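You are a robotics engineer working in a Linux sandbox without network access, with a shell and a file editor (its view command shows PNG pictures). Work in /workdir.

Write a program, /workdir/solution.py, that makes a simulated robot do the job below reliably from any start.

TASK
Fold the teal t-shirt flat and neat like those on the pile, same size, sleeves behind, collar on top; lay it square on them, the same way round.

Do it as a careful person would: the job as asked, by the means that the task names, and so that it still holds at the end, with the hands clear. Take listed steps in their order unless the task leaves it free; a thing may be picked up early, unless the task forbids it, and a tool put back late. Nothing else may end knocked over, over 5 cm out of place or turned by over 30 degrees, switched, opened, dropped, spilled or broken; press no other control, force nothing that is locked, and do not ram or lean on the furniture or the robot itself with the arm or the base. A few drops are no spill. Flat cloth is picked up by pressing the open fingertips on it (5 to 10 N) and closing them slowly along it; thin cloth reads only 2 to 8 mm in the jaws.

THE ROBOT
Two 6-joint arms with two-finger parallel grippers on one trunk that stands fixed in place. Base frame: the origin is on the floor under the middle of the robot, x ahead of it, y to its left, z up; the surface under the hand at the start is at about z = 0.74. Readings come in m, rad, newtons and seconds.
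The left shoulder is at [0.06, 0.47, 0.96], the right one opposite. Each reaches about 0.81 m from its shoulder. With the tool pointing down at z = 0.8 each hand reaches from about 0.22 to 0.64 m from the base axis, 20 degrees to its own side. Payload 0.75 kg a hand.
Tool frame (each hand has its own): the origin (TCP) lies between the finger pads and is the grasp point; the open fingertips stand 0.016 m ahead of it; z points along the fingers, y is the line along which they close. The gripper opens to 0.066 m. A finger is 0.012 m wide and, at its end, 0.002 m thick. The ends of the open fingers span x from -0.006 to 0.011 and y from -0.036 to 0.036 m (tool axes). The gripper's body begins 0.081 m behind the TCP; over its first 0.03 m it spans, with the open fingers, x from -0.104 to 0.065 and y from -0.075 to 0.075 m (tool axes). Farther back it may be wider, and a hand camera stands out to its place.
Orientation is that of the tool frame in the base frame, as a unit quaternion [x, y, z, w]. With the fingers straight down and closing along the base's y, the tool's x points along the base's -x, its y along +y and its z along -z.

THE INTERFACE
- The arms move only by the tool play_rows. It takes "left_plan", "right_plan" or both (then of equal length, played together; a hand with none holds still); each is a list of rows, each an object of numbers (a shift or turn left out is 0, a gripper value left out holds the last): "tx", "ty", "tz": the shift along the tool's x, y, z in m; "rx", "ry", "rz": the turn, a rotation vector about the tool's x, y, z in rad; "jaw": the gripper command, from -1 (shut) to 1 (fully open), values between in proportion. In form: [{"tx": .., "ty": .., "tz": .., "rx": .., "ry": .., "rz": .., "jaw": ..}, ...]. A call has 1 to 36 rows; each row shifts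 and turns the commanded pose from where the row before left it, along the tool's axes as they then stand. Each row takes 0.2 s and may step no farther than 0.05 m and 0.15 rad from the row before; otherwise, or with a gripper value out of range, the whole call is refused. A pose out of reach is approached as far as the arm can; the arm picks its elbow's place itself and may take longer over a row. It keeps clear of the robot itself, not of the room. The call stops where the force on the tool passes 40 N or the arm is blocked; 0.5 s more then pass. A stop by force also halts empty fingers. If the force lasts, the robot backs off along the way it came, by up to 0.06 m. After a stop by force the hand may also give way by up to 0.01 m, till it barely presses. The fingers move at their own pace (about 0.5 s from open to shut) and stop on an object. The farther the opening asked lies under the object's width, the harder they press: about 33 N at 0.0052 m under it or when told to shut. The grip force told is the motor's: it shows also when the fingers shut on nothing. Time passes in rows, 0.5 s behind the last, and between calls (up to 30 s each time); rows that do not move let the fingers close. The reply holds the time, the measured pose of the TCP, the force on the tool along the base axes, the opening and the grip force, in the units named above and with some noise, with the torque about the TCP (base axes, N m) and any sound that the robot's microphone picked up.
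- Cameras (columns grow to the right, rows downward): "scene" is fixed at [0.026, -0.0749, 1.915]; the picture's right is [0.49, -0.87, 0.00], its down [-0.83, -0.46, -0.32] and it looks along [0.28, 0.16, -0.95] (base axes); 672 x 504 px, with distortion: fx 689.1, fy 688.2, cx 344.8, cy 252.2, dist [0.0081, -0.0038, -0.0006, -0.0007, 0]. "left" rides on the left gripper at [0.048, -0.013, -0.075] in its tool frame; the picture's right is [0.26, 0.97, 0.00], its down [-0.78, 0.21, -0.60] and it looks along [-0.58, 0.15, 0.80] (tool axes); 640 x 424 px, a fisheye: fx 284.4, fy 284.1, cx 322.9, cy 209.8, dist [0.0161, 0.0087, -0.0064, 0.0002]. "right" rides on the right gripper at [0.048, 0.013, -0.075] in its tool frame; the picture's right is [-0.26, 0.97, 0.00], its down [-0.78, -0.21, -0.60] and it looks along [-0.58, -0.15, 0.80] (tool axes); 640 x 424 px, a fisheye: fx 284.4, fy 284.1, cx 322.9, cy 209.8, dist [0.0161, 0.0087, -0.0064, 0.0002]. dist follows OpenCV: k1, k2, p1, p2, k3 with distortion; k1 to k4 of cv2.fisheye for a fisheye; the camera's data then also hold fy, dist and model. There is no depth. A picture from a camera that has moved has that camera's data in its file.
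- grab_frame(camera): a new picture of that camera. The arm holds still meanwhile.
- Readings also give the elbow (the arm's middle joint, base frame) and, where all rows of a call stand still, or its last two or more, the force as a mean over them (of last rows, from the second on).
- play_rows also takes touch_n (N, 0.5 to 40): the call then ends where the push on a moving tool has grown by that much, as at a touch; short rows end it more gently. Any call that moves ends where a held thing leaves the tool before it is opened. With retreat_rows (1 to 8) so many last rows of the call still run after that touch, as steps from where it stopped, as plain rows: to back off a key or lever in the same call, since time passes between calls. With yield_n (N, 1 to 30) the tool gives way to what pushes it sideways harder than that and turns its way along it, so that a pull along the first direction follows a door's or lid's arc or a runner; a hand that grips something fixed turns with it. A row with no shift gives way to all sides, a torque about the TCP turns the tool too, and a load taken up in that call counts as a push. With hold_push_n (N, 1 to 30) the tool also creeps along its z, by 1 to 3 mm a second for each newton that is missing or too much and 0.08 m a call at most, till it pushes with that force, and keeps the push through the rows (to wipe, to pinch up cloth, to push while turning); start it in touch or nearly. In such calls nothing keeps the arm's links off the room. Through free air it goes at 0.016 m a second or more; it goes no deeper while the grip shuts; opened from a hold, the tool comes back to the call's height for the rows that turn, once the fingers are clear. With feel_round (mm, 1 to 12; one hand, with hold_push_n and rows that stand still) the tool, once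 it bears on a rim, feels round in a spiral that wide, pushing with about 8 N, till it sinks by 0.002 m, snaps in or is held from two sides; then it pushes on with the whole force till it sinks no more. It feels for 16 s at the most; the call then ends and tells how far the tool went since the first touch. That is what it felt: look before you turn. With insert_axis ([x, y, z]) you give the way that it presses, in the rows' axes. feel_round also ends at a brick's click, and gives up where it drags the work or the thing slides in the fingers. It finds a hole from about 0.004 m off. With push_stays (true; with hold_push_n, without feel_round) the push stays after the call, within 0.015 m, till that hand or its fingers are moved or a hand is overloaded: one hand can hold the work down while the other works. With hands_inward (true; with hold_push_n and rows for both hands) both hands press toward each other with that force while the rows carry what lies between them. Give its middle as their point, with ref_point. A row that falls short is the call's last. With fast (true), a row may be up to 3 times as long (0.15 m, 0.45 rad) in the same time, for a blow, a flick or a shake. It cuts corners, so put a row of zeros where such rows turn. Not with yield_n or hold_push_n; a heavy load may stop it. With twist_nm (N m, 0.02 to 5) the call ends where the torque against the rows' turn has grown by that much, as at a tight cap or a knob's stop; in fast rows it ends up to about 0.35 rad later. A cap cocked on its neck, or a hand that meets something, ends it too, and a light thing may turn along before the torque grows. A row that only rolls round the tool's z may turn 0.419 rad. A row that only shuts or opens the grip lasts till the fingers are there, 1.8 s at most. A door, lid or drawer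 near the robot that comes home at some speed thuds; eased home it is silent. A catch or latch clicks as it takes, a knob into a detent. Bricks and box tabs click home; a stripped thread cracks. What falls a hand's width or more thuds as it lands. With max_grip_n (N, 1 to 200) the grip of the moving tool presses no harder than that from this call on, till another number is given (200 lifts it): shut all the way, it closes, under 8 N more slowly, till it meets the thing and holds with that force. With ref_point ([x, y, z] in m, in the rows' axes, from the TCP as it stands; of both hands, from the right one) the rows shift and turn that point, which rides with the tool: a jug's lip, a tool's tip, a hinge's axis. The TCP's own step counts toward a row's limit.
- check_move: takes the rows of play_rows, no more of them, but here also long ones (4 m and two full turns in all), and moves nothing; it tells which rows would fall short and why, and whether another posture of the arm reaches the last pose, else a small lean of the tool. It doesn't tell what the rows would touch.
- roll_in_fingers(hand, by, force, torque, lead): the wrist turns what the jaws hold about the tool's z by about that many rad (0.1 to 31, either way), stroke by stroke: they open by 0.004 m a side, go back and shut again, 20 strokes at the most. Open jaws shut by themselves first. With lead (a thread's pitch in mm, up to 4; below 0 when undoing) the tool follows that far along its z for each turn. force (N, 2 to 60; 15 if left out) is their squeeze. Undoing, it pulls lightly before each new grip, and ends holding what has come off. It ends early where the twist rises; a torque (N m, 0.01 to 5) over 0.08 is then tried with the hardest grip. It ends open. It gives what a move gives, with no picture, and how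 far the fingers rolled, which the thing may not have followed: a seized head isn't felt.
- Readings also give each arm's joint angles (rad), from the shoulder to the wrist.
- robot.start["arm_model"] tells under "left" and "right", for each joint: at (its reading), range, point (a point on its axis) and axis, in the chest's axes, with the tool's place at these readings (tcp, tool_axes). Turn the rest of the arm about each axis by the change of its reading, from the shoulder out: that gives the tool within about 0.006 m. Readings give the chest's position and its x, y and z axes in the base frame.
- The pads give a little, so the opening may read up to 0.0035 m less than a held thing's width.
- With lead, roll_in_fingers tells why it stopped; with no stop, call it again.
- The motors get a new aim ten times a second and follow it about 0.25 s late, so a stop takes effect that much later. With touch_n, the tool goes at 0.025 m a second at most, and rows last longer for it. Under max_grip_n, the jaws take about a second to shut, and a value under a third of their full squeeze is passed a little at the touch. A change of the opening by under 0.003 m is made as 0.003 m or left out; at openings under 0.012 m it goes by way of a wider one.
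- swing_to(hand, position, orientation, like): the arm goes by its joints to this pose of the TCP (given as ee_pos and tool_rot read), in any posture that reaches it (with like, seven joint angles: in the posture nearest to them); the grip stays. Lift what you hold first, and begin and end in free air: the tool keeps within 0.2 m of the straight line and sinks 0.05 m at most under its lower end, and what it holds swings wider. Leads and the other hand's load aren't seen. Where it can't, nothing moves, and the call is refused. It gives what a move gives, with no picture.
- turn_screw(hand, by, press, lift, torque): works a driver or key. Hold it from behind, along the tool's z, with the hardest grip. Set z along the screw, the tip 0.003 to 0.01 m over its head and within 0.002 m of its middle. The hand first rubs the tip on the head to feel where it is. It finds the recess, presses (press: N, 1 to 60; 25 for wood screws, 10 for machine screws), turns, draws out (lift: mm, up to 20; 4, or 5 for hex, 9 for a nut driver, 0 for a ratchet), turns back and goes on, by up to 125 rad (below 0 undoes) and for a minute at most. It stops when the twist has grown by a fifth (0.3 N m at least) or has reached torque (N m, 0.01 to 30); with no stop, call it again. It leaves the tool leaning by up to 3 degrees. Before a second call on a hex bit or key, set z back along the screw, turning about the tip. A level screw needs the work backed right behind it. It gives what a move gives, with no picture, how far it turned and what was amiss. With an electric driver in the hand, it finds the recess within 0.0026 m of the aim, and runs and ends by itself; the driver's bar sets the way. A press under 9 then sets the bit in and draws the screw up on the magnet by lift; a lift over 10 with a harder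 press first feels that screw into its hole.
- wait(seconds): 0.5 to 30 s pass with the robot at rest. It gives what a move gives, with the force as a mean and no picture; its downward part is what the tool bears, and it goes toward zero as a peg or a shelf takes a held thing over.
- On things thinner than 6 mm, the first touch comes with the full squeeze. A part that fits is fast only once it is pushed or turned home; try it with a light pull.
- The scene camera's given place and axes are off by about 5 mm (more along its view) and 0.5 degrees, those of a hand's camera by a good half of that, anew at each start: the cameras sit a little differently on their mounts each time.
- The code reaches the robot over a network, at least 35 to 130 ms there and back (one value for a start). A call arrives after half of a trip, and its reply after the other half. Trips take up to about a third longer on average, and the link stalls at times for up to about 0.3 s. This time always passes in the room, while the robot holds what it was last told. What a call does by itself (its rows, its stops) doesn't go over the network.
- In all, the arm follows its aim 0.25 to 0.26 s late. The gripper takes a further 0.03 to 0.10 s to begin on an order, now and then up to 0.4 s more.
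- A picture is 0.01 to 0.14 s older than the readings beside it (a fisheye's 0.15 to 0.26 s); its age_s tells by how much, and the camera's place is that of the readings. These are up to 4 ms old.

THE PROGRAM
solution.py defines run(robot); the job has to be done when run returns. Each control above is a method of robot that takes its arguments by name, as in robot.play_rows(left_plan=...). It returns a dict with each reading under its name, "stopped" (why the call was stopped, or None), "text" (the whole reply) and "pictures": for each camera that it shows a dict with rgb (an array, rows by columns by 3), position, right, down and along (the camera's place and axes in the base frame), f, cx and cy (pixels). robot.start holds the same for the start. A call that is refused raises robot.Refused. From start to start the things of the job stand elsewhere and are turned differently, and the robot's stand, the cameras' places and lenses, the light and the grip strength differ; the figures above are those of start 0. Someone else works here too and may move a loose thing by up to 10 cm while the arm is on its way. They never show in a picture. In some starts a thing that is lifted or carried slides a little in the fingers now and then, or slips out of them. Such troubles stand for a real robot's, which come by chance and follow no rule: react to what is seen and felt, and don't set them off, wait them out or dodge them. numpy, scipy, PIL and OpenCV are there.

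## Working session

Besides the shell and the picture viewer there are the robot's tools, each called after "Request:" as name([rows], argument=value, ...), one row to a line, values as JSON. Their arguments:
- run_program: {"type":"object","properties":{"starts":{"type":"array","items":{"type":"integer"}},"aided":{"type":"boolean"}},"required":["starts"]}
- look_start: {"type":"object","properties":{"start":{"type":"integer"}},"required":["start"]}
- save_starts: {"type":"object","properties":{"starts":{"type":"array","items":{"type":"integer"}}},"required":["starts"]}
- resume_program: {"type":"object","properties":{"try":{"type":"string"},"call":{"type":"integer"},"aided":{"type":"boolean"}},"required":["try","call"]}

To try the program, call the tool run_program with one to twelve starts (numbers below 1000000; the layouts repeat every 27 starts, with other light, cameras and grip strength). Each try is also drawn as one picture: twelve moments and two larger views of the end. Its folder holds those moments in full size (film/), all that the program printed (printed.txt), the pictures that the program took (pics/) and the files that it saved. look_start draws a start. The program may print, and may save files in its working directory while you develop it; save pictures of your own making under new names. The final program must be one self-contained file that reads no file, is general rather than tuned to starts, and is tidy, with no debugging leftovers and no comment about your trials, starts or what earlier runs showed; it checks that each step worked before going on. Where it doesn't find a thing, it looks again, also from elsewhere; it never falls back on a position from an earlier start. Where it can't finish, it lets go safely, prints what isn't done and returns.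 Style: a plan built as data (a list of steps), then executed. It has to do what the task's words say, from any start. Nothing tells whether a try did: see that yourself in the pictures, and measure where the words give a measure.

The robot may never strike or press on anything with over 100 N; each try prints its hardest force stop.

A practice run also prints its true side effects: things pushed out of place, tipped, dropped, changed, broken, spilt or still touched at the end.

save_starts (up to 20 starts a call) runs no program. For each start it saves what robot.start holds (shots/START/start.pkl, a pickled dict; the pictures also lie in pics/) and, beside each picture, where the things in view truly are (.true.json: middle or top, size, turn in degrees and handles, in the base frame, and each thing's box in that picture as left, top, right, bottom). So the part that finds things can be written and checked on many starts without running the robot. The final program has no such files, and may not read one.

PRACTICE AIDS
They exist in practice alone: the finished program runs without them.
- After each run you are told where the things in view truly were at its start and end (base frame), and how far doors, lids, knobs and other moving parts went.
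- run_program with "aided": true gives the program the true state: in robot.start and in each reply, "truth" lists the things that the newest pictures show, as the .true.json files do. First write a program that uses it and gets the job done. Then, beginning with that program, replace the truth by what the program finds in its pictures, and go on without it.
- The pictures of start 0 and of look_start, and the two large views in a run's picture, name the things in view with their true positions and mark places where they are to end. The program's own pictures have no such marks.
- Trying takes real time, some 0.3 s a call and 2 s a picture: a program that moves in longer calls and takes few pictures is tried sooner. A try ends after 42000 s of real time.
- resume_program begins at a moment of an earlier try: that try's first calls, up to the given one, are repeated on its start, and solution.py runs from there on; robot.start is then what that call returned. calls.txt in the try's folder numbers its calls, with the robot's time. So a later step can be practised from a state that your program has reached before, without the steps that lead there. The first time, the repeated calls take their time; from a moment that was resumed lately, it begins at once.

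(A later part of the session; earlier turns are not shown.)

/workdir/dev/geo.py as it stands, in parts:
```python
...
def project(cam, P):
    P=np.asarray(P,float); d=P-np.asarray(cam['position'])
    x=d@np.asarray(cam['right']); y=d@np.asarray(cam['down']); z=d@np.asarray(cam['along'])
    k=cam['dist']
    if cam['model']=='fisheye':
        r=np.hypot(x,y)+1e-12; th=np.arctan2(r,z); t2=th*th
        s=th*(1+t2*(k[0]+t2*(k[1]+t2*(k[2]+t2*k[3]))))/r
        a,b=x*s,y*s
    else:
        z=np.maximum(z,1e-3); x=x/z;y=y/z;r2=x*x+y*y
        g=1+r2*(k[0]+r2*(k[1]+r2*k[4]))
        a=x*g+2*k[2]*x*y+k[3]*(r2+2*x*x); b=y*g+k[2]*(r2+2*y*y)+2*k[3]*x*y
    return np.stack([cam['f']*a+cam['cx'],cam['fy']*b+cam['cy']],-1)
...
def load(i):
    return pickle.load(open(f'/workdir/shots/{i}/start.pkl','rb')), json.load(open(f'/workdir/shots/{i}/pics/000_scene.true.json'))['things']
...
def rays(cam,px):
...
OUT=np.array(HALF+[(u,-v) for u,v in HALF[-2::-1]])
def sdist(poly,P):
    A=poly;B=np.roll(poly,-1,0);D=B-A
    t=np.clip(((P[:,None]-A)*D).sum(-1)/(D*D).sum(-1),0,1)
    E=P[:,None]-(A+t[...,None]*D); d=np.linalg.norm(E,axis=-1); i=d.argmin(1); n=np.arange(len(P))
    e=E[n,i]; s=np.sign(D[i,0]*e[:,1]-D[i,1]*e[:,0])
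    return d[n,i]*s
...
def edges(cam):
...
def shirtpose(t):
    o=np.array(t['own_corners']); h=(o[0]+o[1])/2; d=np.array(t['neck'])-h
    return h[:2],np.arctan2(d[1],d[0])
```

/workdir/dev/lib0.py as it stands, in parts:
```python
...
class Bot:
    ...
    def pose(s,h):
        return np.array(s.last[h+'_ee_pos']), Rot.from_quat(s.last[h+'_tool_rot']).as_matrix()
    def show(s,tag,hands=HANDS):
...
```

```bash
cd /workdir; grep -v -e truth -e '^still' -e 'stops so far: 1$' runs/007_start21/printed.txt | cut -c1-220 | head -40; cat > dev/calib2.py <<'EOF'
from geo import *
import glob,sys
def fk(model,q):
    R=np.eye(3); t=np.zeros(3)
    for a,p,ax,qi in zip(model['at'],model['point'],model['axis'],q):
        Ri=Rot.from_rotvec(np.array(ax)*(qi-a)).as_matrix(); p=np.array(p)
        t=t+R@(p-Ri@p); R=R@Ri
    return R@np.array(model['tcp'])+t+[0,0,0.96], R@np.array(model['tool_axes']).T
for st in (21,5,1,17):
    s,t=load(st); h,yaw=shirtpose(t[0]); M=np.array([[np.cos(yaw),-np.sin(yaw)],[np.sin(yaw),np.cos(yaw)]])
    for name in ('left','right'):
        views=[]
        for f in sorted(glob.glob(f'../runs/007_start{st}/p*_c_{name}.pkl')):
            cam,r=pickle.load(open(f,'rb'))
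            try: px=edges(cam)[::3]
            except Exception: continue
            if len(px)<30: continue
            views.append(dict(D=rays(cam,px),C=np.array(cam['position']),p=np.array(r[name+'_ee_pos']),R=Rot.from_quat(r[name+'_tool_rot']).as_matrix(),q=np.array(r[name+'_joint angles'])))
        def corr(x,v,mode):
            if mode=='tool':
                return v['R']@Rot.from_rotvec(x[:3]).as_matrix()@v['R'].T, v['R']@x[3:6]
            if mode=='world':
                return Rot.from_rotvec(x[:3]).as_matrix(), x[3:6]
            p0,R0=fk(s['arm_model'][name],v['q']); p1,R1=fk(s['arm_model'][name],v['q']+np.r_[x[:2],0,x[2:6]])
            if mode=='joint': return R1@R0.T,p1-p0
            return R1@R0.T@v['R']@Rot.from_rotvec(x[6:9]).as_matrix()@v['R'].T,p1-p0+v['R']@x[9:12]
        def back(x,v,mode,D):
            R,d=corr(x,v,mode); c=v['p']+R@(v['C']-v['p'])+d; d=D@R.T
            k=(0.7425-c[2])/np.minimum(d[:,2],-0.05); return ((c+k[:,None]*d)[:,:2]-h)@M,k
        x0=np.zeros(6)
        for mode,n in (('tool',6),('world',6),('joint',6),('both',12)):
            x=np.zeros(n)
            if mode=='both': x[6:]=x0
            for gate in (0.05,0.02,0.01):
                for v in views: v['S']=v['D'][np.abs(sdist(OUT,back(x,v,mode,v['D'])[0]))<gate]
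                def res(x):
                    o=[]
                    for v in views:
                        P,k=back(x,v,mode,v['S']); o.append(sdist(OUT,P)/k*284/2)
                    return np.concatenate(o)
                r=least_squares(res,x,loss='soft_l1',x_scale=0.01,max_nfev=15); x=r.x
            if mode=='tool': x0=x
            print(st,name,len(views),mode,len(r.fun),'med|r| px %.2f'%(np.median(np.abs(r.fun))*2), np.degrees(x[:3]).round(1) if n==6 and mode!='joint' else np.degrees(x[:9]).round(1), (x[-3:]*1000).round(1) if mode!='joint' else '')
EOF
cd dev; python3 calib2.py
```

```text
away           t=2.8 real=1 l p=[0.3308 0.4186 0.9478] dp=[ 0.8 -1.4 -2.2] dr=[-0.5  0.5 -0. ] F=[3.8, -1.2, 0.1] w=0.066 g=0.1 stop=None
away           t=2.8 real=1 r p=[ 0.3316 -0.4185  0.9699] dp=[ 1.6  1.5 -0.1] dr=[0.1 0.2 0.1] F=[3.6, 2.4, 2.3] w=0.066 g=0.0 stop=None
look           t=4.2 real=3 l p=[0.3282 0.2517 0.9702] dp=[-1.8  1.7  0.2] dr=[-0.5  0.  -0. ] F=[-2.7, 3.1, -1.2] w=0.066 g=0.1 stop=None
look           t=6.4 real=5 l p=[0.2987 0.1011 0.9998] dp=[-1.3  1.1 -0.2] dr=[-0.1 -0.1 -0.1] F=[-2.8, 4.7, -1.7] w=0.066 g=0.1 stop=None
look           t=8.3 real=7 l p=[0.2993 0.0008 1.0212] dp=[-0.7  0.8  1.2] dr=[ 0.  -0.2 -0.2] F=[-3.8, 7.6, -2.9] w=0.066 g=0.1 stop=None
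look           t=10.5 real=10 l p=[0.3295 0.1    0.8728] dp=[-0.5  0.  -7.2] dr=[0.9 0.5 0.2] F=[3.6, -6.0, -1.9] w=0.066 g=0.0 stop=None
look           t=12.7 real=12 l p=[0.4491 0.2017 0.9013] dp=[-0.9  1.7  1.3] dr=[-0.2 -0.1  0.5] F=[-3.8, 2.5, -0.3] w=0.066 g=0.1 stop=None
look           t=14.9 real=15 l p=[0.497  0.1006 0.861 ] dp=[-3.   0.6  1. ] dr=[-0.2  0.8 -0. ] F=[-3.4, 4.4, 0.7] w=0.066 g=0.1 stop=None
look           t=17.8 real=18 l p=[0.4218 0.1984 0.9431] dp=[ 1.8 -1.6 -6.9] dr=[-0.1  0.6  0.1] F=[5.5, -4.4, -0.8] w=0.066 g=0.1 stop=None
look           t=20.6 real=21 l p=[0.4195 0.2005 0.9436] dp=[-0.5  0.5 -6.4] dr=[0.3 1.1 0.4] F=[-0.2, 0.7, -1.8] w=0.066 g=0.1 stop=None
look           t=23.9 real=24 l p=[0.4782 0.0521 0.8616] dp=[-1.8  2.1  1.6] dr=[0.2 0.2 0.1] F=[-2.8, 3.3, 1.8] w=0.066 g=0.0 stop=None
look           t=26.8 real=27 l p=[ 0.298  -0.0483  0.8609] dp=[-2.   1.7  0.9] dr=[ 0.1 -0.3 -0. ] F=[-3.4, 5.5, 0.9] w=0.066 g=0.1 stop=None
look           t=28.9 real=29 l p=[0.3174 0.032  0.8881] dp=[ -2.6   2.  -11.9] dr=[ 1.   0.8 -0.1] F=[1.2, -0.3, -2.4] w=0.066 g=0.0 stop=None
look           t=31.7 real=32 l p=[0.4992 0.2012 0.951 ] dp=[-0.8  1.2  1. ] dr=[-0.4 -0.   0.5] F=[-6.8, 4.5, -1.1] w=0.066 g=0.0 stop=None
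look           t=34.3 real=35 l p=[0.5003 0.121  0.951 ] dp=[0.3 1.  1. ] dr=[-0.3  0.3  0.6] F=[-7.5, 6.4, -1.2] w=0.066 g=0.0 stop=None
look           t=37.3 real=38 l p=[0.4532 0.1055 0.939 ] dp=[ 93.2  25.5 -11. ] dr=[ 1.4  0.3 97.4] F=[7.7, -8.1, 1.0] w=0.066 g=0.1 stop=None
     | left hand out of reach, approached as far as the arm can: row 8 (row 8: joint 6 at its end (1 is at the shoulder); short by 0.003 m and 0.087 rad)
look           t=39.0 real=40 l p=[0.451  0.1048 0.9381] dp=[121.  -95.2  38.1] dr=[ 26.2  -8.8 139.9] F=[9.3, -7.8, 0.3] w=0.066 g=0.0 stop=None
     | left hand out of reach, approached as far as the arm can: row 1 (row 1: joint 6 at its end (1 is at the shoulder); short by 0.014 m and 0.105 rad)
away           t=41.2 real=42 l p=[0.4091 0.0455 0.9656] dp=[  79.1 -374.5   15.6] dr=[  7.2  -2.8 141.1] F=[-3.0, 3.7, -0.6] w=0.066 g=0.1 stop=None
     | left hand out of reach, approached as far as the arm can: row 3 (row 3: the arm is stretched; short by 0.037 m and 0.052 rad)
look           t=42.5 real=43 r p=[ 0.3286 -0.252   0.9701] dp=[-1.4 -2.   0.1] dr=[ 0.  -0.1  0.1] F=[-2.6, -3.3, -2.7] w=0.066 g=0.0 stop=None
look           t=44.7 real=46 r p=[ 0.2996 -0.1024  0.9998] dp=[-0.4 -2.4 -0.2] dr=[-0.3 -0.2  0.2] F=[-3.2, -4.6, -2.1] w=0.066 g=0.1 stop=None
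look           t=46.8 real=48 r p=[ 0.3019 -0.0251  1.0143] dp=[  1.9 -25.1  -5.7] dr=[-0.6 -0.2 -1. ] F=[-5.3, -10.6, -3.6] w=0.066 g=0.0 stop=None
     | right hand out of reach, approached as far as the arm can: row 3 (row 3: the arm would meet the other arm; short by 0.023 m and 0.0 rad)
look           t=49.0 real=50 r p=[ 0.3313 -0.1227  0.8699] dp=[  1.3 -22.7 -10.1] dr=[-1.1  0.3 -0.2] F=[4.1, 5.7, -2.5] w=0.066 g=0.1 stop=None
     | the left wrist leant on something, up to 6 N
look           t=51.2 real=52 r p=[ 0.4494 -0.2238  0.8965] dp=[ -0.6 -23.8  -3.5] dr=[-0.2 -0.1 -0.3] F=[-6.3, -3.0, -0.8] w=0.066 g=0.1 stop=None
look           t=53.6 real=55 r p=[ 0.4979 -0.1235  0.8551] dp=[ -2.1 -23.5  -4.9] dr=[-0.2  0.6 -0. ] F=[-4.6, -4.5, 0.8] w=0.066 g=0.0 stop=None
look           t=56.5 real=58 r p=[ 0.4225 -0.2212  0.9406] dp=[  2.5 -21.2  -9.4] dr=[-0.1  0.1 -0.2] F=[6.0, 4.7, 0.2] w=0.066 g=0.0 stop=None
look           t=59.3 real=61 r p=[ 0.4211 -0.2223  0.9405] dp=[  1.1 -22.3  -9.5] dr=[-0.4  0.6 -0.6] F=[5.4, 4.7, -0.1] w=0.066 g=0.1 stop=None
look           t=62.5 real=63 r p=[ 0.4815 -0.0729  0.8606] dp=[  1.5 -22.9   0.6] dr=[ 0.1 -0.3 -0.1] F=[-0.2, -0.5, 2.0] w=0.066 g=0.1 stop=None
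look           t=65.4 real=67 r p=[ 0.3982 -0.0419  0.8398] dp=[ 98.2 -91.9 -20.2] dr=[  0.8   4.5 -25.8] F=[5.3, 5.5, -2.4] w=0.066 g=0.0 stop=stopped in row 7 (right hand): the arm was blocked (hand on the other arm); 
     | stops so far: 1 | stopped in row 7 (right hand): the arm was blocked (hand on the other arm); the commanded pose is now the measured one
look           t=67.6 real=69 r p=[ 0.381  -0.1273  0.8739] dp=[ 61.  -97.3 -26.1] dr=[  0.6   4.7 -26.1] F=[-0.3, 0.4, -2.6] w=0.066 g=0.0 stop=None
look           t=70.4 real=71 r p=[ 0.4717 -0.3572  0.9121] dp=[ -28.3 -157.2  -37.9] dr=[  1.6   5.4 -26.4] F=[-2.3, 0.1, -2.0] w=0.066 g=0.1 stop=None
look           t=73.0 real=74 r p=[ 0.5076 -0.288   0.9204] dp=[   7.6 -168.   -29.6] dr=[  1.8   4.4 -26.7] F=[-7.8, -2.5, -0.9] w=0.066 g=0.1 stop=None
look           t=76.3 real=77 r p=[ 0.4651 -0.2463  0.9181] dp=[ 105.1 -166.3  -31.9] dr=[  -3.     4.8 -116.4] F=[6.1, 2.8, -0.5] w=0.066 g=0.0 stop=None
look           t=77.9 real=79 r p=[ 0.4639 -0.2441  0.9174] dp=[133.9 -44.1  17.4] dr=[ -33.2   -1.  -157.4] F=[8.1, 4.9, -0.2] w=0.066 g=0.1 stop=None
away           t=80.5 real=81 r p=[ 0.4227 -0.0941  0.9842] dp=[ 92.7 325.9  14.2] dr=[ -21.2    0.8 -156.1] F=[-0.3, 0.5, 1.3] w=0.066 g=0.1 stop=NoneTraceback (most recent call last):
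  File "/workdir/dev/calib2.py", line 18, in <module>
    views.append(dict(D=rays(cam,px),C=np.array(cam['position']),p=np.array(r[name+'_ee_pos']),R=Rot.from_quat(r[name+'_tool_rot']).as_matrix(),q=np.array(r[name+'_joint angles'])))
                                                                            ~^^^^^^^^^^^^^^^^
KeyError: 'left_ee_pos'
```

```bash
cd /workdir/dev; python3 - <<'EOF'
s=open('calib2.py').read()
old=s[s.index("            views.append"):s.index("        def corr")]
new='''            c0=s['pictures'][name]; R0=Rot.from_quat(s[name+'_tool_rot']).as_matrix()
            A0=np.array([c0['right'],c0['down'],c0['along']]).T; A=np.array([cam['right'],cam['down'],cam['along']]).T
            R=Rot.from_matrix(A@A0.T@R0).as_matrix(); p=np.array(cam['position'])-R@R0.T@(np.array(c0['position'])-s[name+'_ee_pos'])
            def e(q):
                a,B=fk(s['arm_model'][name],np.r_[q[:2],0,q[2:]]); return np.r_[a-p,0.2*Rot.from_matrix(B@R.T).as_rotvec()]
            q=least_squares(e,np.delete(qs,2)).x; qs=np.r_[q[:2],0,q[2:]]
            views.append(dict(D=rays(cam,px),C=np.array(cam['position']),p=p,R=R,q=qs))
'''
s=s.replace(old,new).replace("        views=[]\n","        views=[]; qs=np.array(s[name+'_joint angles'])\n").replace("_c_{name}.pkl'))","_c_{name}.pkl'))[:13]")
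open('calib2.py','w').write(s)
EOF
time python3 calib2.py
```

```text
21 left 13 tool 1516 med|r| px 3.63 [-2.3  1.4  2. ] [-6.   3.  -3.6]
21 left 13 world 2357 med|r| px 2.03 [ 3.3 -2.3 -3.7] [ 3.1 -5.9  2.8]
21 left 13 joint 2396 med|r| px 2.35 [ 0.6  0.  -0.4 -2.9  0.1 -2.6] 
21 left 13 both 2415 med|r| px 1.02 [ 1.2 -0.1 -0.5 -3.2  0.4 67.  -0.1 -0.2 69.2] [-0.4  5.   3.6]
21 right 13 tool 1125 med|r| px 3.41 [-0.6  3.2 -3.7] [-11.5  19.3 -23.5]
21 right 13 world 1857 med|r| px 1.90 [ 5.1 -0.1  2.9] [-4.9  4.9  0.3]
21 right 13 joint 2457 med|r| px 1.69 [-0.1 -1.6  2.1  3.3 -3.5 -4.5] 
21 right 13 both 2573 med|r| px 1.30 [ -0.6  -1.9   1.9   3.4  -3.  -95.1  -0.1  -0.9  90.2] [3.1 1.4 5.6]
5 left 13 tool 1252 med|r| px 2.45 [ 2.8  5.7 -4.3] [-18.8  -1.6 -12.9]
5 left 13 world 2102 med|r| px 2.12 [-4.   2.7  5.3] [1.8 2.1 6. ]
5 left 13 joint 2193 med|r| px 1.97 [-1.4 -1.2  1.1  4.2 -1.   2.3] 
5 left 13 both 2204 med|r| px 1.04 [ -1.3  -0.3  -0.6   4.3   0.2 -32.6  -0.3  -0.3 -34.8] [ 4.5  3.4 -0.4]
5 right 13 tool 814 med|r| px 3.54 [-1.6  2.  -2.9] [  1.5 -22.    8. ]
5 right 13 world 1437 med|r| px 2.53 [-7.  -5.2  7.3] [-6.2 -2.  -0.7]
5 right 13 joint 1990 med|r| px 1.22 [ 1.9  0.7 -0.7 -7.1  1.5 -3. ] 
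5 right 13 both 1992 med|r| px 1.17 [  1.9   0.9  -1.   -7.2   1.7  65.6   0.2  -0.3 -68.5] [ 2.   2.  -1.8]
1 left 13 tool 1048 med|r| px 2.40 [5.5 5.9 7. ] [-25.6   3.3  -7.8]
1 left 13 world 1656 med|r| px 1.76 [-5.4  2.5 -5.6] [ 6.6 -0.   2.8]
1 left 13 joint 1920 med|r| px 1.73 [-1.3 -1.   1.2  4.4 -2.3 -8.1] 
1 left 13 both 1920 med|r| px 1.06 [ -1.3  -0.3   0.1   4.3  -1.5 145.5   0.8   0.3 153.7] [ 2.5  1.1 -3.3]
1 right 13 tool 1588 med|r| px 3.01 [-0.9 -0.2  6.6] [ 3.7 -5.  -0.4]
1 right 13 world 1710 med|r| px 1.93 [ 1.6  1.  -7.4] [-5.  -9.2 -1.1]
1 right 13 joint 1726 med|r| px 1.74 [-0.7 -1.2  1.6  1.3 -0.1  6.6] 
1 right 13 both 1751 med|r| px 1.43 [  -1.    -1.1    0.7    1.4    0.9 -157.2    0.7   -0.4  163.5] [4.4 1.2 2.1]
17 left 13 tool 2117 med|r| px 2.42 [-0.5  1.1 -2.2] [-1.6  2.4 -2.8]
17 left 13 world 2236 med|r| px 1.55 [ 0.5 -1.2  2.3] [-0.4 -0.1 -0.5]
17 left 13 joint 2251 med|r| px 1.22 [ 0.1 -0.3  0.6 -1.  -0.6  2.2] 
17 left 13 both 2251 med|r| px 0.76 [ 0.3  0.2 -0.4 -1.1  0.  55.9 -0.   0.  53.7] [ 1.6  2.3 -1.4]
17 right 13 tool 2329 med|r| px 1.56 [ 0.2 -0.1 -2.7] [-0.7 -0.6  4.8]
17 right 13 world 2255 med|r| px 1.35 [-0.6  0.6  2.7] [ 2.5 -0.7  0.5]
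17 right 13 joint 2328 med|r| px 1.22 [ 0.   0.5 -0.9 -0.3  1.1 -2.3] 
17 right 13 both 2328 med|r| px 0.94 [   0.    -0.    -0.2   -0.2    0.7 -114.4    0.3    0.   112. ] [-1.7  0.4  4.3]
real	0m24.894s
user	0m46.878s
sys	0m0.208s
```

```bash
cd /workdir/dev; cat > core.py <<'EOF'
import numpy as np
import cv2
from scipy.optimize import least_squares
from scipy.spatial.transform import Rotation

HANDS = ("left", "right")
SIDE = {"left": 1.0, "right": -1.0}
TABLE = 0.74            # height of the table top
CLOTH = TABLE + 0.003   # height of the edge of a flat garment
TIP = 0.016             # the fingertips stand this far ahead of the TCP
FULL_OPENING = 0.066

# Half the outline of the open t-shirt: (from the hem toward the collar, sideways).
HALF_OUTLINE = [(0.0, 0.135), (0.207, 0.1355), (0.192, 0.174), (0.263, 0.217), (0.323, 0.113),
                (0.348, 0.057), (0.357, 0.046), (0.347, 0.027), (0.3435, 0.0)]
SHIRT = np.array(HALF_OUTLINE + [(u, -v) for u, v in HALF_OUTLINE[-2::-1]])


# ---------------------------------------------------------------- geometry

def turn(vector):
    """Rotation matrix of a rotation vector."""
    return cv2.Rodrigues(np.asarray(vector, float))[0]


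def turn_of(matrix):
    """Rotation vector of a rotation matrix."""
    return Rotation.from_matrix(matrix).as_rotvec()


def unit(angle):
    return np.array([np.cos(angle), np.sin(angle)])


class Frame:
    """A place on the table: u runs along the heading, v to its left."""

    def __init__(self, x, y, heading):
        self.origin, self.heading = np.array([x, y], float), float(heading)
        self.axes = np.array([unit(heading), unit(heading + np.pi / 2)])

    def to_base(self, points):
        return self.origin + np.asarray(points, float) @ self.axes

    def to_own(self, points):
        return (np.asarray(points, float) - self.origin) @ self.axes.T

    def numbers(self):
        return np.r_[self.origin, self.heading]


def outside_by(polygon, points):
    """Signed distance of points from a clockwise polygon, positive outside."""
    sides = np.roll(polygon, -1, 0) - polygon
    rel = points[:, None] - polygon
    along = np.clip((rel * sides).sum(-1) / (sides * sides).sum(-1), 0, 1)
    off = rel - along[..., None] * sides
    nearest = (off * off).sum(-1).argmin(1)
    off, side = off[np.arange(len(points)), nearest], sides[nearest]
    return np.linalg.norm(off, axis=1) * np.sign(side[:, 0] * off[:, 1] - side[:, 1] * off[:, 0])


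# ---------------------------------------------------------------- arms

class Chain:
    """Kinematics of one arm's six turning joints, in the base frame."""
    USED = [0, 1, 3, 4, 5, 6]

    def __init__(self, model, chest):
        self.at = np.array(model["at"])[self.USED]
        self.range = np.array(model["range"])[self.USED]
        self.points = np.array(model["point"])[self.USED] + chest
        axes = np.array(model["axis"])[self.USED]
        self.axes = axes / np.linalg.norm(axes, axis=1, keepdims=True)
        self.tcp = np.array(model["tcp"]) + chest
        self.tool = Rotation.from_matrix(np.array(model["tool_axes"]).T).as_matrix()
        self.shoulder = self.points[1]

    def solve(self, q):
        """TCP, tool axes and Jacobian at these joint angles."""
        rot, shift, axes, points = np.eye(3), np.zeros(3), [], []
        for axis, point, angle in zip(self.axes, self.points, q - self.at):
            axes.append(rot @ axis)
            points.append(rot @ point + shift)
            rot = rot @ turn(axis * angle)
            shift = points[-1] - rot @ point
        tcp, axes = rot @ self.tcp + shift, np.array(axes)
        return tcp, rot @ self.tool, np.hstack([np.cross(axes, tcp - np.array(points)), axes]).T

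    def forward(self, q):
        return self.solve(q)[:2]

    def inverse(self, position, axes, q):
        """Joint angles near q for a pose, or None."""
        q = np.array(q, float)
        for _ in range(30):
            tcp, rot, jacobian = self.solve(q)
            error = np.r_[position - tcp, turn_of(axes @ rot.T)]
            if np.abs(error).max() < 1e-4:
                return q
            step = np.linalg.solve(jacobian.T @ jacobian + 1e-6 * np.eye(6), jacobian.T @ error)
            q += step * min(1.0, 0.4 / np.abs(step).max())
        return None


# ---------------------------------------------------------------- cameras

class View:
    """One picture with the place and axes (rows: right, down, along) of its camera."""

    def __init__(self, name, picture, joints=None):
        self.name, self.joints, self.rgb = name, joints, np.asarray(picture["rgb"])
        self.position = np.array(picture["position"], float)
        self.axes = Rotation.from_matrix([picture[k] for k in ("right", "down", "along")]).as_matrix()
        self.told = (self.position, self.axes)
        self.focal = np.array([picture["f"], picture.get("fy", picture["f"])])
        self.centre = np.array([picture["cx"], picture["cy"]])
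        self.dist = np.array(picture.get("dist", np.zeros(5)), float)
        self.fisheye = picture.get("model") == "fisheye"

    def _bend(self, angle):
        k, a2 = self.dist, angle * angle
        return 1 + a2 * (k[0] + a2 * (k[1] + a2 * (k[2] + a2 * k[3])))

    def _distort(self, xy):
        k, x, y = self.dist, xy[..., 0], xy[..., 1]
        r2 = x * x + y * y
        gain = 1 + r2 * (k[0] + r2 * (k[1] + r2 * k[4]))
        return np.stack([x * gain + 2 * k[2] * x * y + k[3] * (r2 + 2 * x * x),
                         y * gain + k[2] * (r2 + 2 * y * y) + 2 * k[3] * x * y], -1)

    def pixels(self, points):
        own = (np.asarray(points, float) - self.position) @ self.axes.T
        if self.fisheye:
            radius = np.linalg.norm(own[..., :2], axis=-1, keepdims=True) + 1e-9
            angle = np.minimum(np.arctan2(radius, own[..., 2:]), 1.6)
            flat = own[..., :2] * angle * self._bend(angle) / radius
        else:
            flat = self._distort(np.clip(own[..., :2] / np.maximum(own[..., 2:], 1e-3), -1.5, 1.5))
        return flat * self.focal + self.centre

    def rays(self, pixels):
        """Unit rays of pixels, in the camera's own axes."""
        seen = (np.asarray(pixels, float) - self.centre) / self.focal
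        if self.fisheye:
            radius = np.linalg.norm(seen, axis=-1, keepdims=True) + 1e-9
            angle = radius
            for _ in range(5):
                angle = radius / self._bend(angle)
            return np.concatenate([seen / radius * np.sin(angle), np.cos(angle)], -1)
        flat = seen
        for _ in range(5):
            flat = flat + seen - self._distort(flat)
        rays = np.concatenate([flat, np.ones_like(flat[..., :1])], -1)
        return rays / np.linalg.norm(rays, axis=-1, keepdims=True)


def meet_level(position, axes, rays, height):
    """Where a camera's rays meet a level plane, and how far off that is."""
    rays = rays @ axes
    reach = (height - position[2]) / np.minimum(rays[..., 2], -0.05)
    return position[:2] + reach[..., None] * rays[..., :2], reach


def classify(rgb):
    """Masks of the teal cloth and of the pale table top, and the picture's teal-ness."""
    smooth = cv2.GaussianBlur(rgb.astype(np.float32), (0, 0), 0.8)
    red, green, blue = smooth.transpose(2, 0, 1)
    tealness = (green + blue) / 2 - red
    cloth = (np.minimum(green, blue) - red > 0.14 * (np.maximum(green, blue) + 25)) & (blue < 1.3 * green)
    cloth = cv2.morphologyEx(cloth.astype(np.uint8), cv2.MORPH_OPEN, np.ones((3, 3))) > 0
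    level = np.median(green[cloth]) if cloth.any() else 120.0
    table = ~cloth & (green > 0.92 * level) & (blue > 0.55 * red) & (green > 0.75 * red)
    return cloth, table, tealness


def cloth_edges(view, spacing=4):
    """Pixels (to a fraction) where teal cloth borders on bare table."""
    cloth, table, tealness = classify(view.rgb)
    found = [np.zeros((0, 2))]
    steps = np.arange(-4.0, 7.1, 0.5)
    for contour in cv2.findContours(cloth.astype(np.uint8), cv2.RETR_LIST, cv2.CHAIN_APPROX_NONE)[0]:
        line = contour[:, 0].astype(np.float32)
        if len(line) < 60:
            continue
        ahead = np.roll(line, -4, 0) - np.roll(line, 4, 0)
        normal = np.c_[-ahead[:, 1], ahead[:, 0]] / (np.linalg.norm(ahead, axis=1, keepdims=True) + 1e-6)
        line, normal = line[::spacing], normal[::spacing]
        probes = (line[:, None] + steps[:, None] * normal[:, None]).astype(np.float32)

        def sample(image):
            return cv2.remap(image.astype(np.float32), probes[..., 0], probes[..., 1], cv2.INTER_LINEAR)

        profile = sample(tealness)
        middle = (profile[:, :3].mean(1) + profile[:, 15:18].mean(1)) / 2
        offset = steps[0] - 0.25 + 0.5 * np.clip(
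            0.5 + (profile[:, :17] - middle[:, None]) / 12, 0, 1).sum(1)
        good = (sample(table)[:, -6:].min(1) > 0.5) & (sample(cloth)[:, :3].min(1) > 0.5)
        found.append((line + offset[:, None] * normal)[good])
    return np.vstack(found)
EOF
cat > calib3.py <<'EOF'
from core import *
import glob,pickle,json,time,sys
from geo import load, shirtpose
np.set_printoptions(precision=3, suppress=True, linewidth=200)
for st in (21,5,1,17):
    s,t=load(st); h,yaw=shirtpose(t[0]); F=Frame(*h,yaw)
    for name in ('left','right'):
        ch=Chain(s['arm_model'][name],np.array([0,0,0.96])); q=np.array(s[name+'_joint angles'])[Chain.USED]
        v0=View(name,s['pictures'][name]); p0=np.array(s[name+'_ee_pos']); R0=Rotation.from_quat(s[name+'_tool_rot']).as_matrix()
        mp=R0.T@(v0.position-p0); mR=v0.axes@R0
        views=[]
        for f in sorted(glob.glob(f'../runs/007_start{st}/p*_c_{name}.pkl'))[:13]:
            v=View(name,pickle.load(open(f,'rb'))[0]); R=v.axes.T@mR; p=v.position-R@mp
            q=ch.inverse(p,R,q); v.joints=q; px=cloth_edges(v,6)
            if len(px)>30: v.D=v.rays(px); views.append(v)
        def place(x,v):
            p,R=ch.forward(v.joints+x[:6]); return p+R@(mp+x[9:12]), mR@turn(x[6:9])@R.T
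        def dist(x,v,D):
            P,k=meet_level(*place(x,v),D,CLOTH); return outside_by(SHIRT,F.to_own(P)),k
        x=np.zeros(12); sig=np.r_[np.radians([1.5,1,1,4,3,4]),[np.radians(0.3)]*3,[0.003]*3]
        t0=time.time()
        for gate in (0.06,0.03,0.012,0.006):
            for v in views: v.S=v.D[np.abs(dist(x,v,v.D)[0])<gate]
            def res(x): return np.concatenate([(lambda d,k:d/(0.0007+k/284))(*dist(x,v,v.S)) for v in views]+[x/sig*2])
            r=least_squares(res,x,loss='soft_l1',x_scale=sig,max_nfev=10); x=r.x
        print(st,name,np.degrees(x[:9]).round(1),(x[9:]*1000).round(1),'%.1fs'%(time.time()-t0))
        print('    n  ',[len(v.S) for v in views]); print('    mean mm',np.array([dist(x,v,v.S)[0].mean()*1000 for v in views]).round(1)); print('    rms mm ',np.array([np.sqrt((dist(x,v,v.S)[0]**2).mean())*1000 for v in views]).round(1))
        print('    tcp err',np.array([(ch.forward(v.joints+x[:6])[0]-ch.forward(v.joints)[0])*1000 for v in views]).round(0).astype(int).tolist())
EOF
python3 calib3.py
```

```text
21 left [ 1.2  0.2 -0.4 -3.2  0.1 -2.2  0.2 -0.1  0. ] [-1.9  4.9  2.4] 0.7s
    n   [57, 119, 109, 109, 54, 85, 105, 103, 91, 87, 105, 115, 130]
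    mean mm [ 0.1 -0.4 -0.9  0.1  1.   0.9  0.7  0.6  0.7 -0.2 -0.4  0.1  0.5]
    rms mm  [1.7 1.1 1.5 1.5 1.8 2.1 1.8 2.  2.  1.8 1.3 1.8 1.6]
    tcp err [[4, 1, 1], [2, 0, 1], [0, -1, 1], [2, -1, 1], [2, -1, 1], [0, -6, 4], [2, 0, 1], [2, 0, 1], [-5, -8, 1], [-4, -2, -1], [1, -1, 1], [1, 0, 1], [0, -1, 1]]
21 right [-0.6 -1.5  1.6  3.3 -3.  -4.9  0.7  0.2  0. ] [1.5 0.3 4. ] 0.8s
    n   [97, 115, 113, 132, 52, 84, 100, 93, 92, 98, 127, 77, 93]
    mean mm [ 0.  -0.7 -0.8  0.3 -0.5  0.7  0.  -0.1  0.8 -0.6  0.4 -0.5 -0.5]
    rms mm  [1.4 1.3 1.6 1.2 2.5 2.4 1.5 2.3 2.5 2.4 1.9 2.1 2.6]
    tcp err [[-3, 7, 1], [-5, 6, 3], [-4, 7, 5], [-3, 6, 4], [0, 7, 4], [-2, 5, 5], [-1, 7, 3], [-1, 7, 3], [4, -2, 11], [4, 2, 10], [-1, 7, 5], [2, 7, 4], [2, 7, 5]]
5 left [-1.3 -0.2 -0.6  4.3  0.1  2.2  0.2  0.2  0. ] [ 3.4  3.4 -0.7] 0.6s
    n   [90, 102, 97, 111, 62, 93, 98, 104, 92, 66, 98, 116, 94]
    mean mm [-0.4 -0.6 -0.  -0.   0.4  0.7 -0.6  0.1  0.8 -0.9 -1.1  0.2  0.8]
    rms mm  [1.5 1.3 1.6 1.5 2.1 1.7 1.5 1.6 2.2 1.7 1.8 1.8 1.7]
    tcp err [[-2, -7, 5], [-3, -4, 5], [-2, -2, 5], [0, -5, 5], [1, -4, 5], [2, 1, 2], [0, -5, 5], [0, -5, 5], [9, 4, 6], [5, -3, 9], [-1, -4, 5], [0, -4, 6], [0, -2, 6]]
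5 right [ 2.   1.4 -1.2 -7.2  1.6 -2.8 -0.3 -0.2  0. ] [-0.2  1.5 -3.9] 0.8s
    n   [25, 92, 97, 68, 31, 69, 72, 87, 72, 105, 107, 62, 76]
    mean mm [-0.8 -0.5 -1.  -0.6  2.2 -0.5  1.4  0.8  0.1  0.6  0.5  1.   0.9]
    rms mm  [0.8 1.3 1.8 1.9 2.7 2.8 2.6 2.3 2.4 2.1 2.1 2.5 2. ]
    tcp err [[9, -8, -1], [8, -5, -3], [6, -4, -4], [6, -4, -4], [4, -6, -4], [3, 4, 0], [6, -7, -3], [6, -7, -3], [-10, 10, -10], [-7, 1, -11], [4, -6, -6], [1, -9, -5], [1, -7, -6]]
1 left [-1.2 -0.5  0.3  4.3 -1.6 -8.2 -0.4  0.3  0. ] [ 2.5  1.2 -2.7] 0.7s
    n   [74, 77, 83, 76, 57, 93, 75, 104, 73, 83, 74, 78, 95]
    mean mm [-0.5 -0.6  0.1 -0.2  1.5  1.7 -0.3 -0.3 -0.  -0.6 -0.5  0.3  1.3]
    rms mm  [1.7 1.4 1.6 1.3 2.6 2.4 2.  2.1 1.8 1.4 0.9 1.7 2.4]
    tcp err [[-1, -8, 2], [-2, -6, 2], [-1, -5, 3], [0, -6, 2], [2, -5, 3], [1, -1, 0], [1, -6, 3], [1, -6, 2], [9, 4, 6], [7, -4, 7], [0, -6, 3], [2, -5, 3], [2, -5, 3]]
1 right [-0.7 -0.8  0.6  1.3  0.7  6.2  0.2  0.  -0. ] [ 2.  -0.3  1.1] 0.8s
    n   [36, 88, 91, 69, 54, 70, 61, 83, 33, 52, 93, 40, 42]
    mean mm [ 0.6  0.  -0.3  0.5  0.1  0.7  0.1  0.4 -0.5 -0.2  0.4  0.4 -0.1]
    rms mm  [1.6 1.8 1.7 1.8 1.6 1.7 1.7 2.  2.  2.3 1.9 1.3 1.7]
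    tcp err [[-4, -3, 2], [-2, -5, 3], [-1, -5, 4], [-2, -5, 3], [-3, -4, 3], [-1, -7, 2], [-4, -4, 3], [-4, -4, 3], [1, -7, 3], [1, -5, 4], [-2, -4, 4], [-4, -3, 4], [-3, -3, 4]]
17 left [ 0.4  0.2 -0.3 -1.1 -0.1  2.3  0.  -0.1  0. ] [ 0.6  2.4 -1.9] 0.7s
    n   [63, 91, 89, 98, 53, 95, 99, 111, 87, 89, 102, 90, 121]
    mean mm [ 0.5 -0.2 -1.   0.2  1.7  0.3  0.4  0.7  0.7  0.4 -0.2  0.4  0.6]
    rms mm  [1.8 1.1 1.6 1.5 2.5 1.8 1.5 2.  2.2 1.5 1.1 1.9 1.6]
    tcp err [[2, 0, 0], [2, -1, 0], [1, -1, -1], [1, -1, -1], [2, 0, -1], [1, -2, 1], [2, 0, 0], [2, 0, 0], [-1, -3, 0], [0, -1, -1], [1, -1, -1], [2, 0, -1], [1, 0, -1]]
17 right [ 0.1  0.2 -0.3 -0.2  0.7 -2.4 -0.1 -0.   0. ] [-2.9 -0.1  2.8] 0.7s
    n   [52, 100, 105, 105, 43, 78, 93, 97, 86, 83, 127, 96, 80]
    mean mm [ 0.6 -0.2 -0.5  0.3  0.9  0.2  0.3  0.4  0.7  0.4  0.6  0.6  0.1]
    rms mm  [1.8 1.2 1.3 1.4 1.7 1.4 1.3 1.9 2.1 2.3 1.7 1.9 1.7]
    tcp err [[0, -1, 1], [0, -1, 0], [-1, -1, 0], [0, -1, 0], [-1, 0, 0], [0, -1, 0], [-1, 0, 0], [-1, 0, 0], [-1, 0, -1], [-1, 0, -1], [-1, -1, 0], [-1, 0, 0], [-1, 0, 0]]
```

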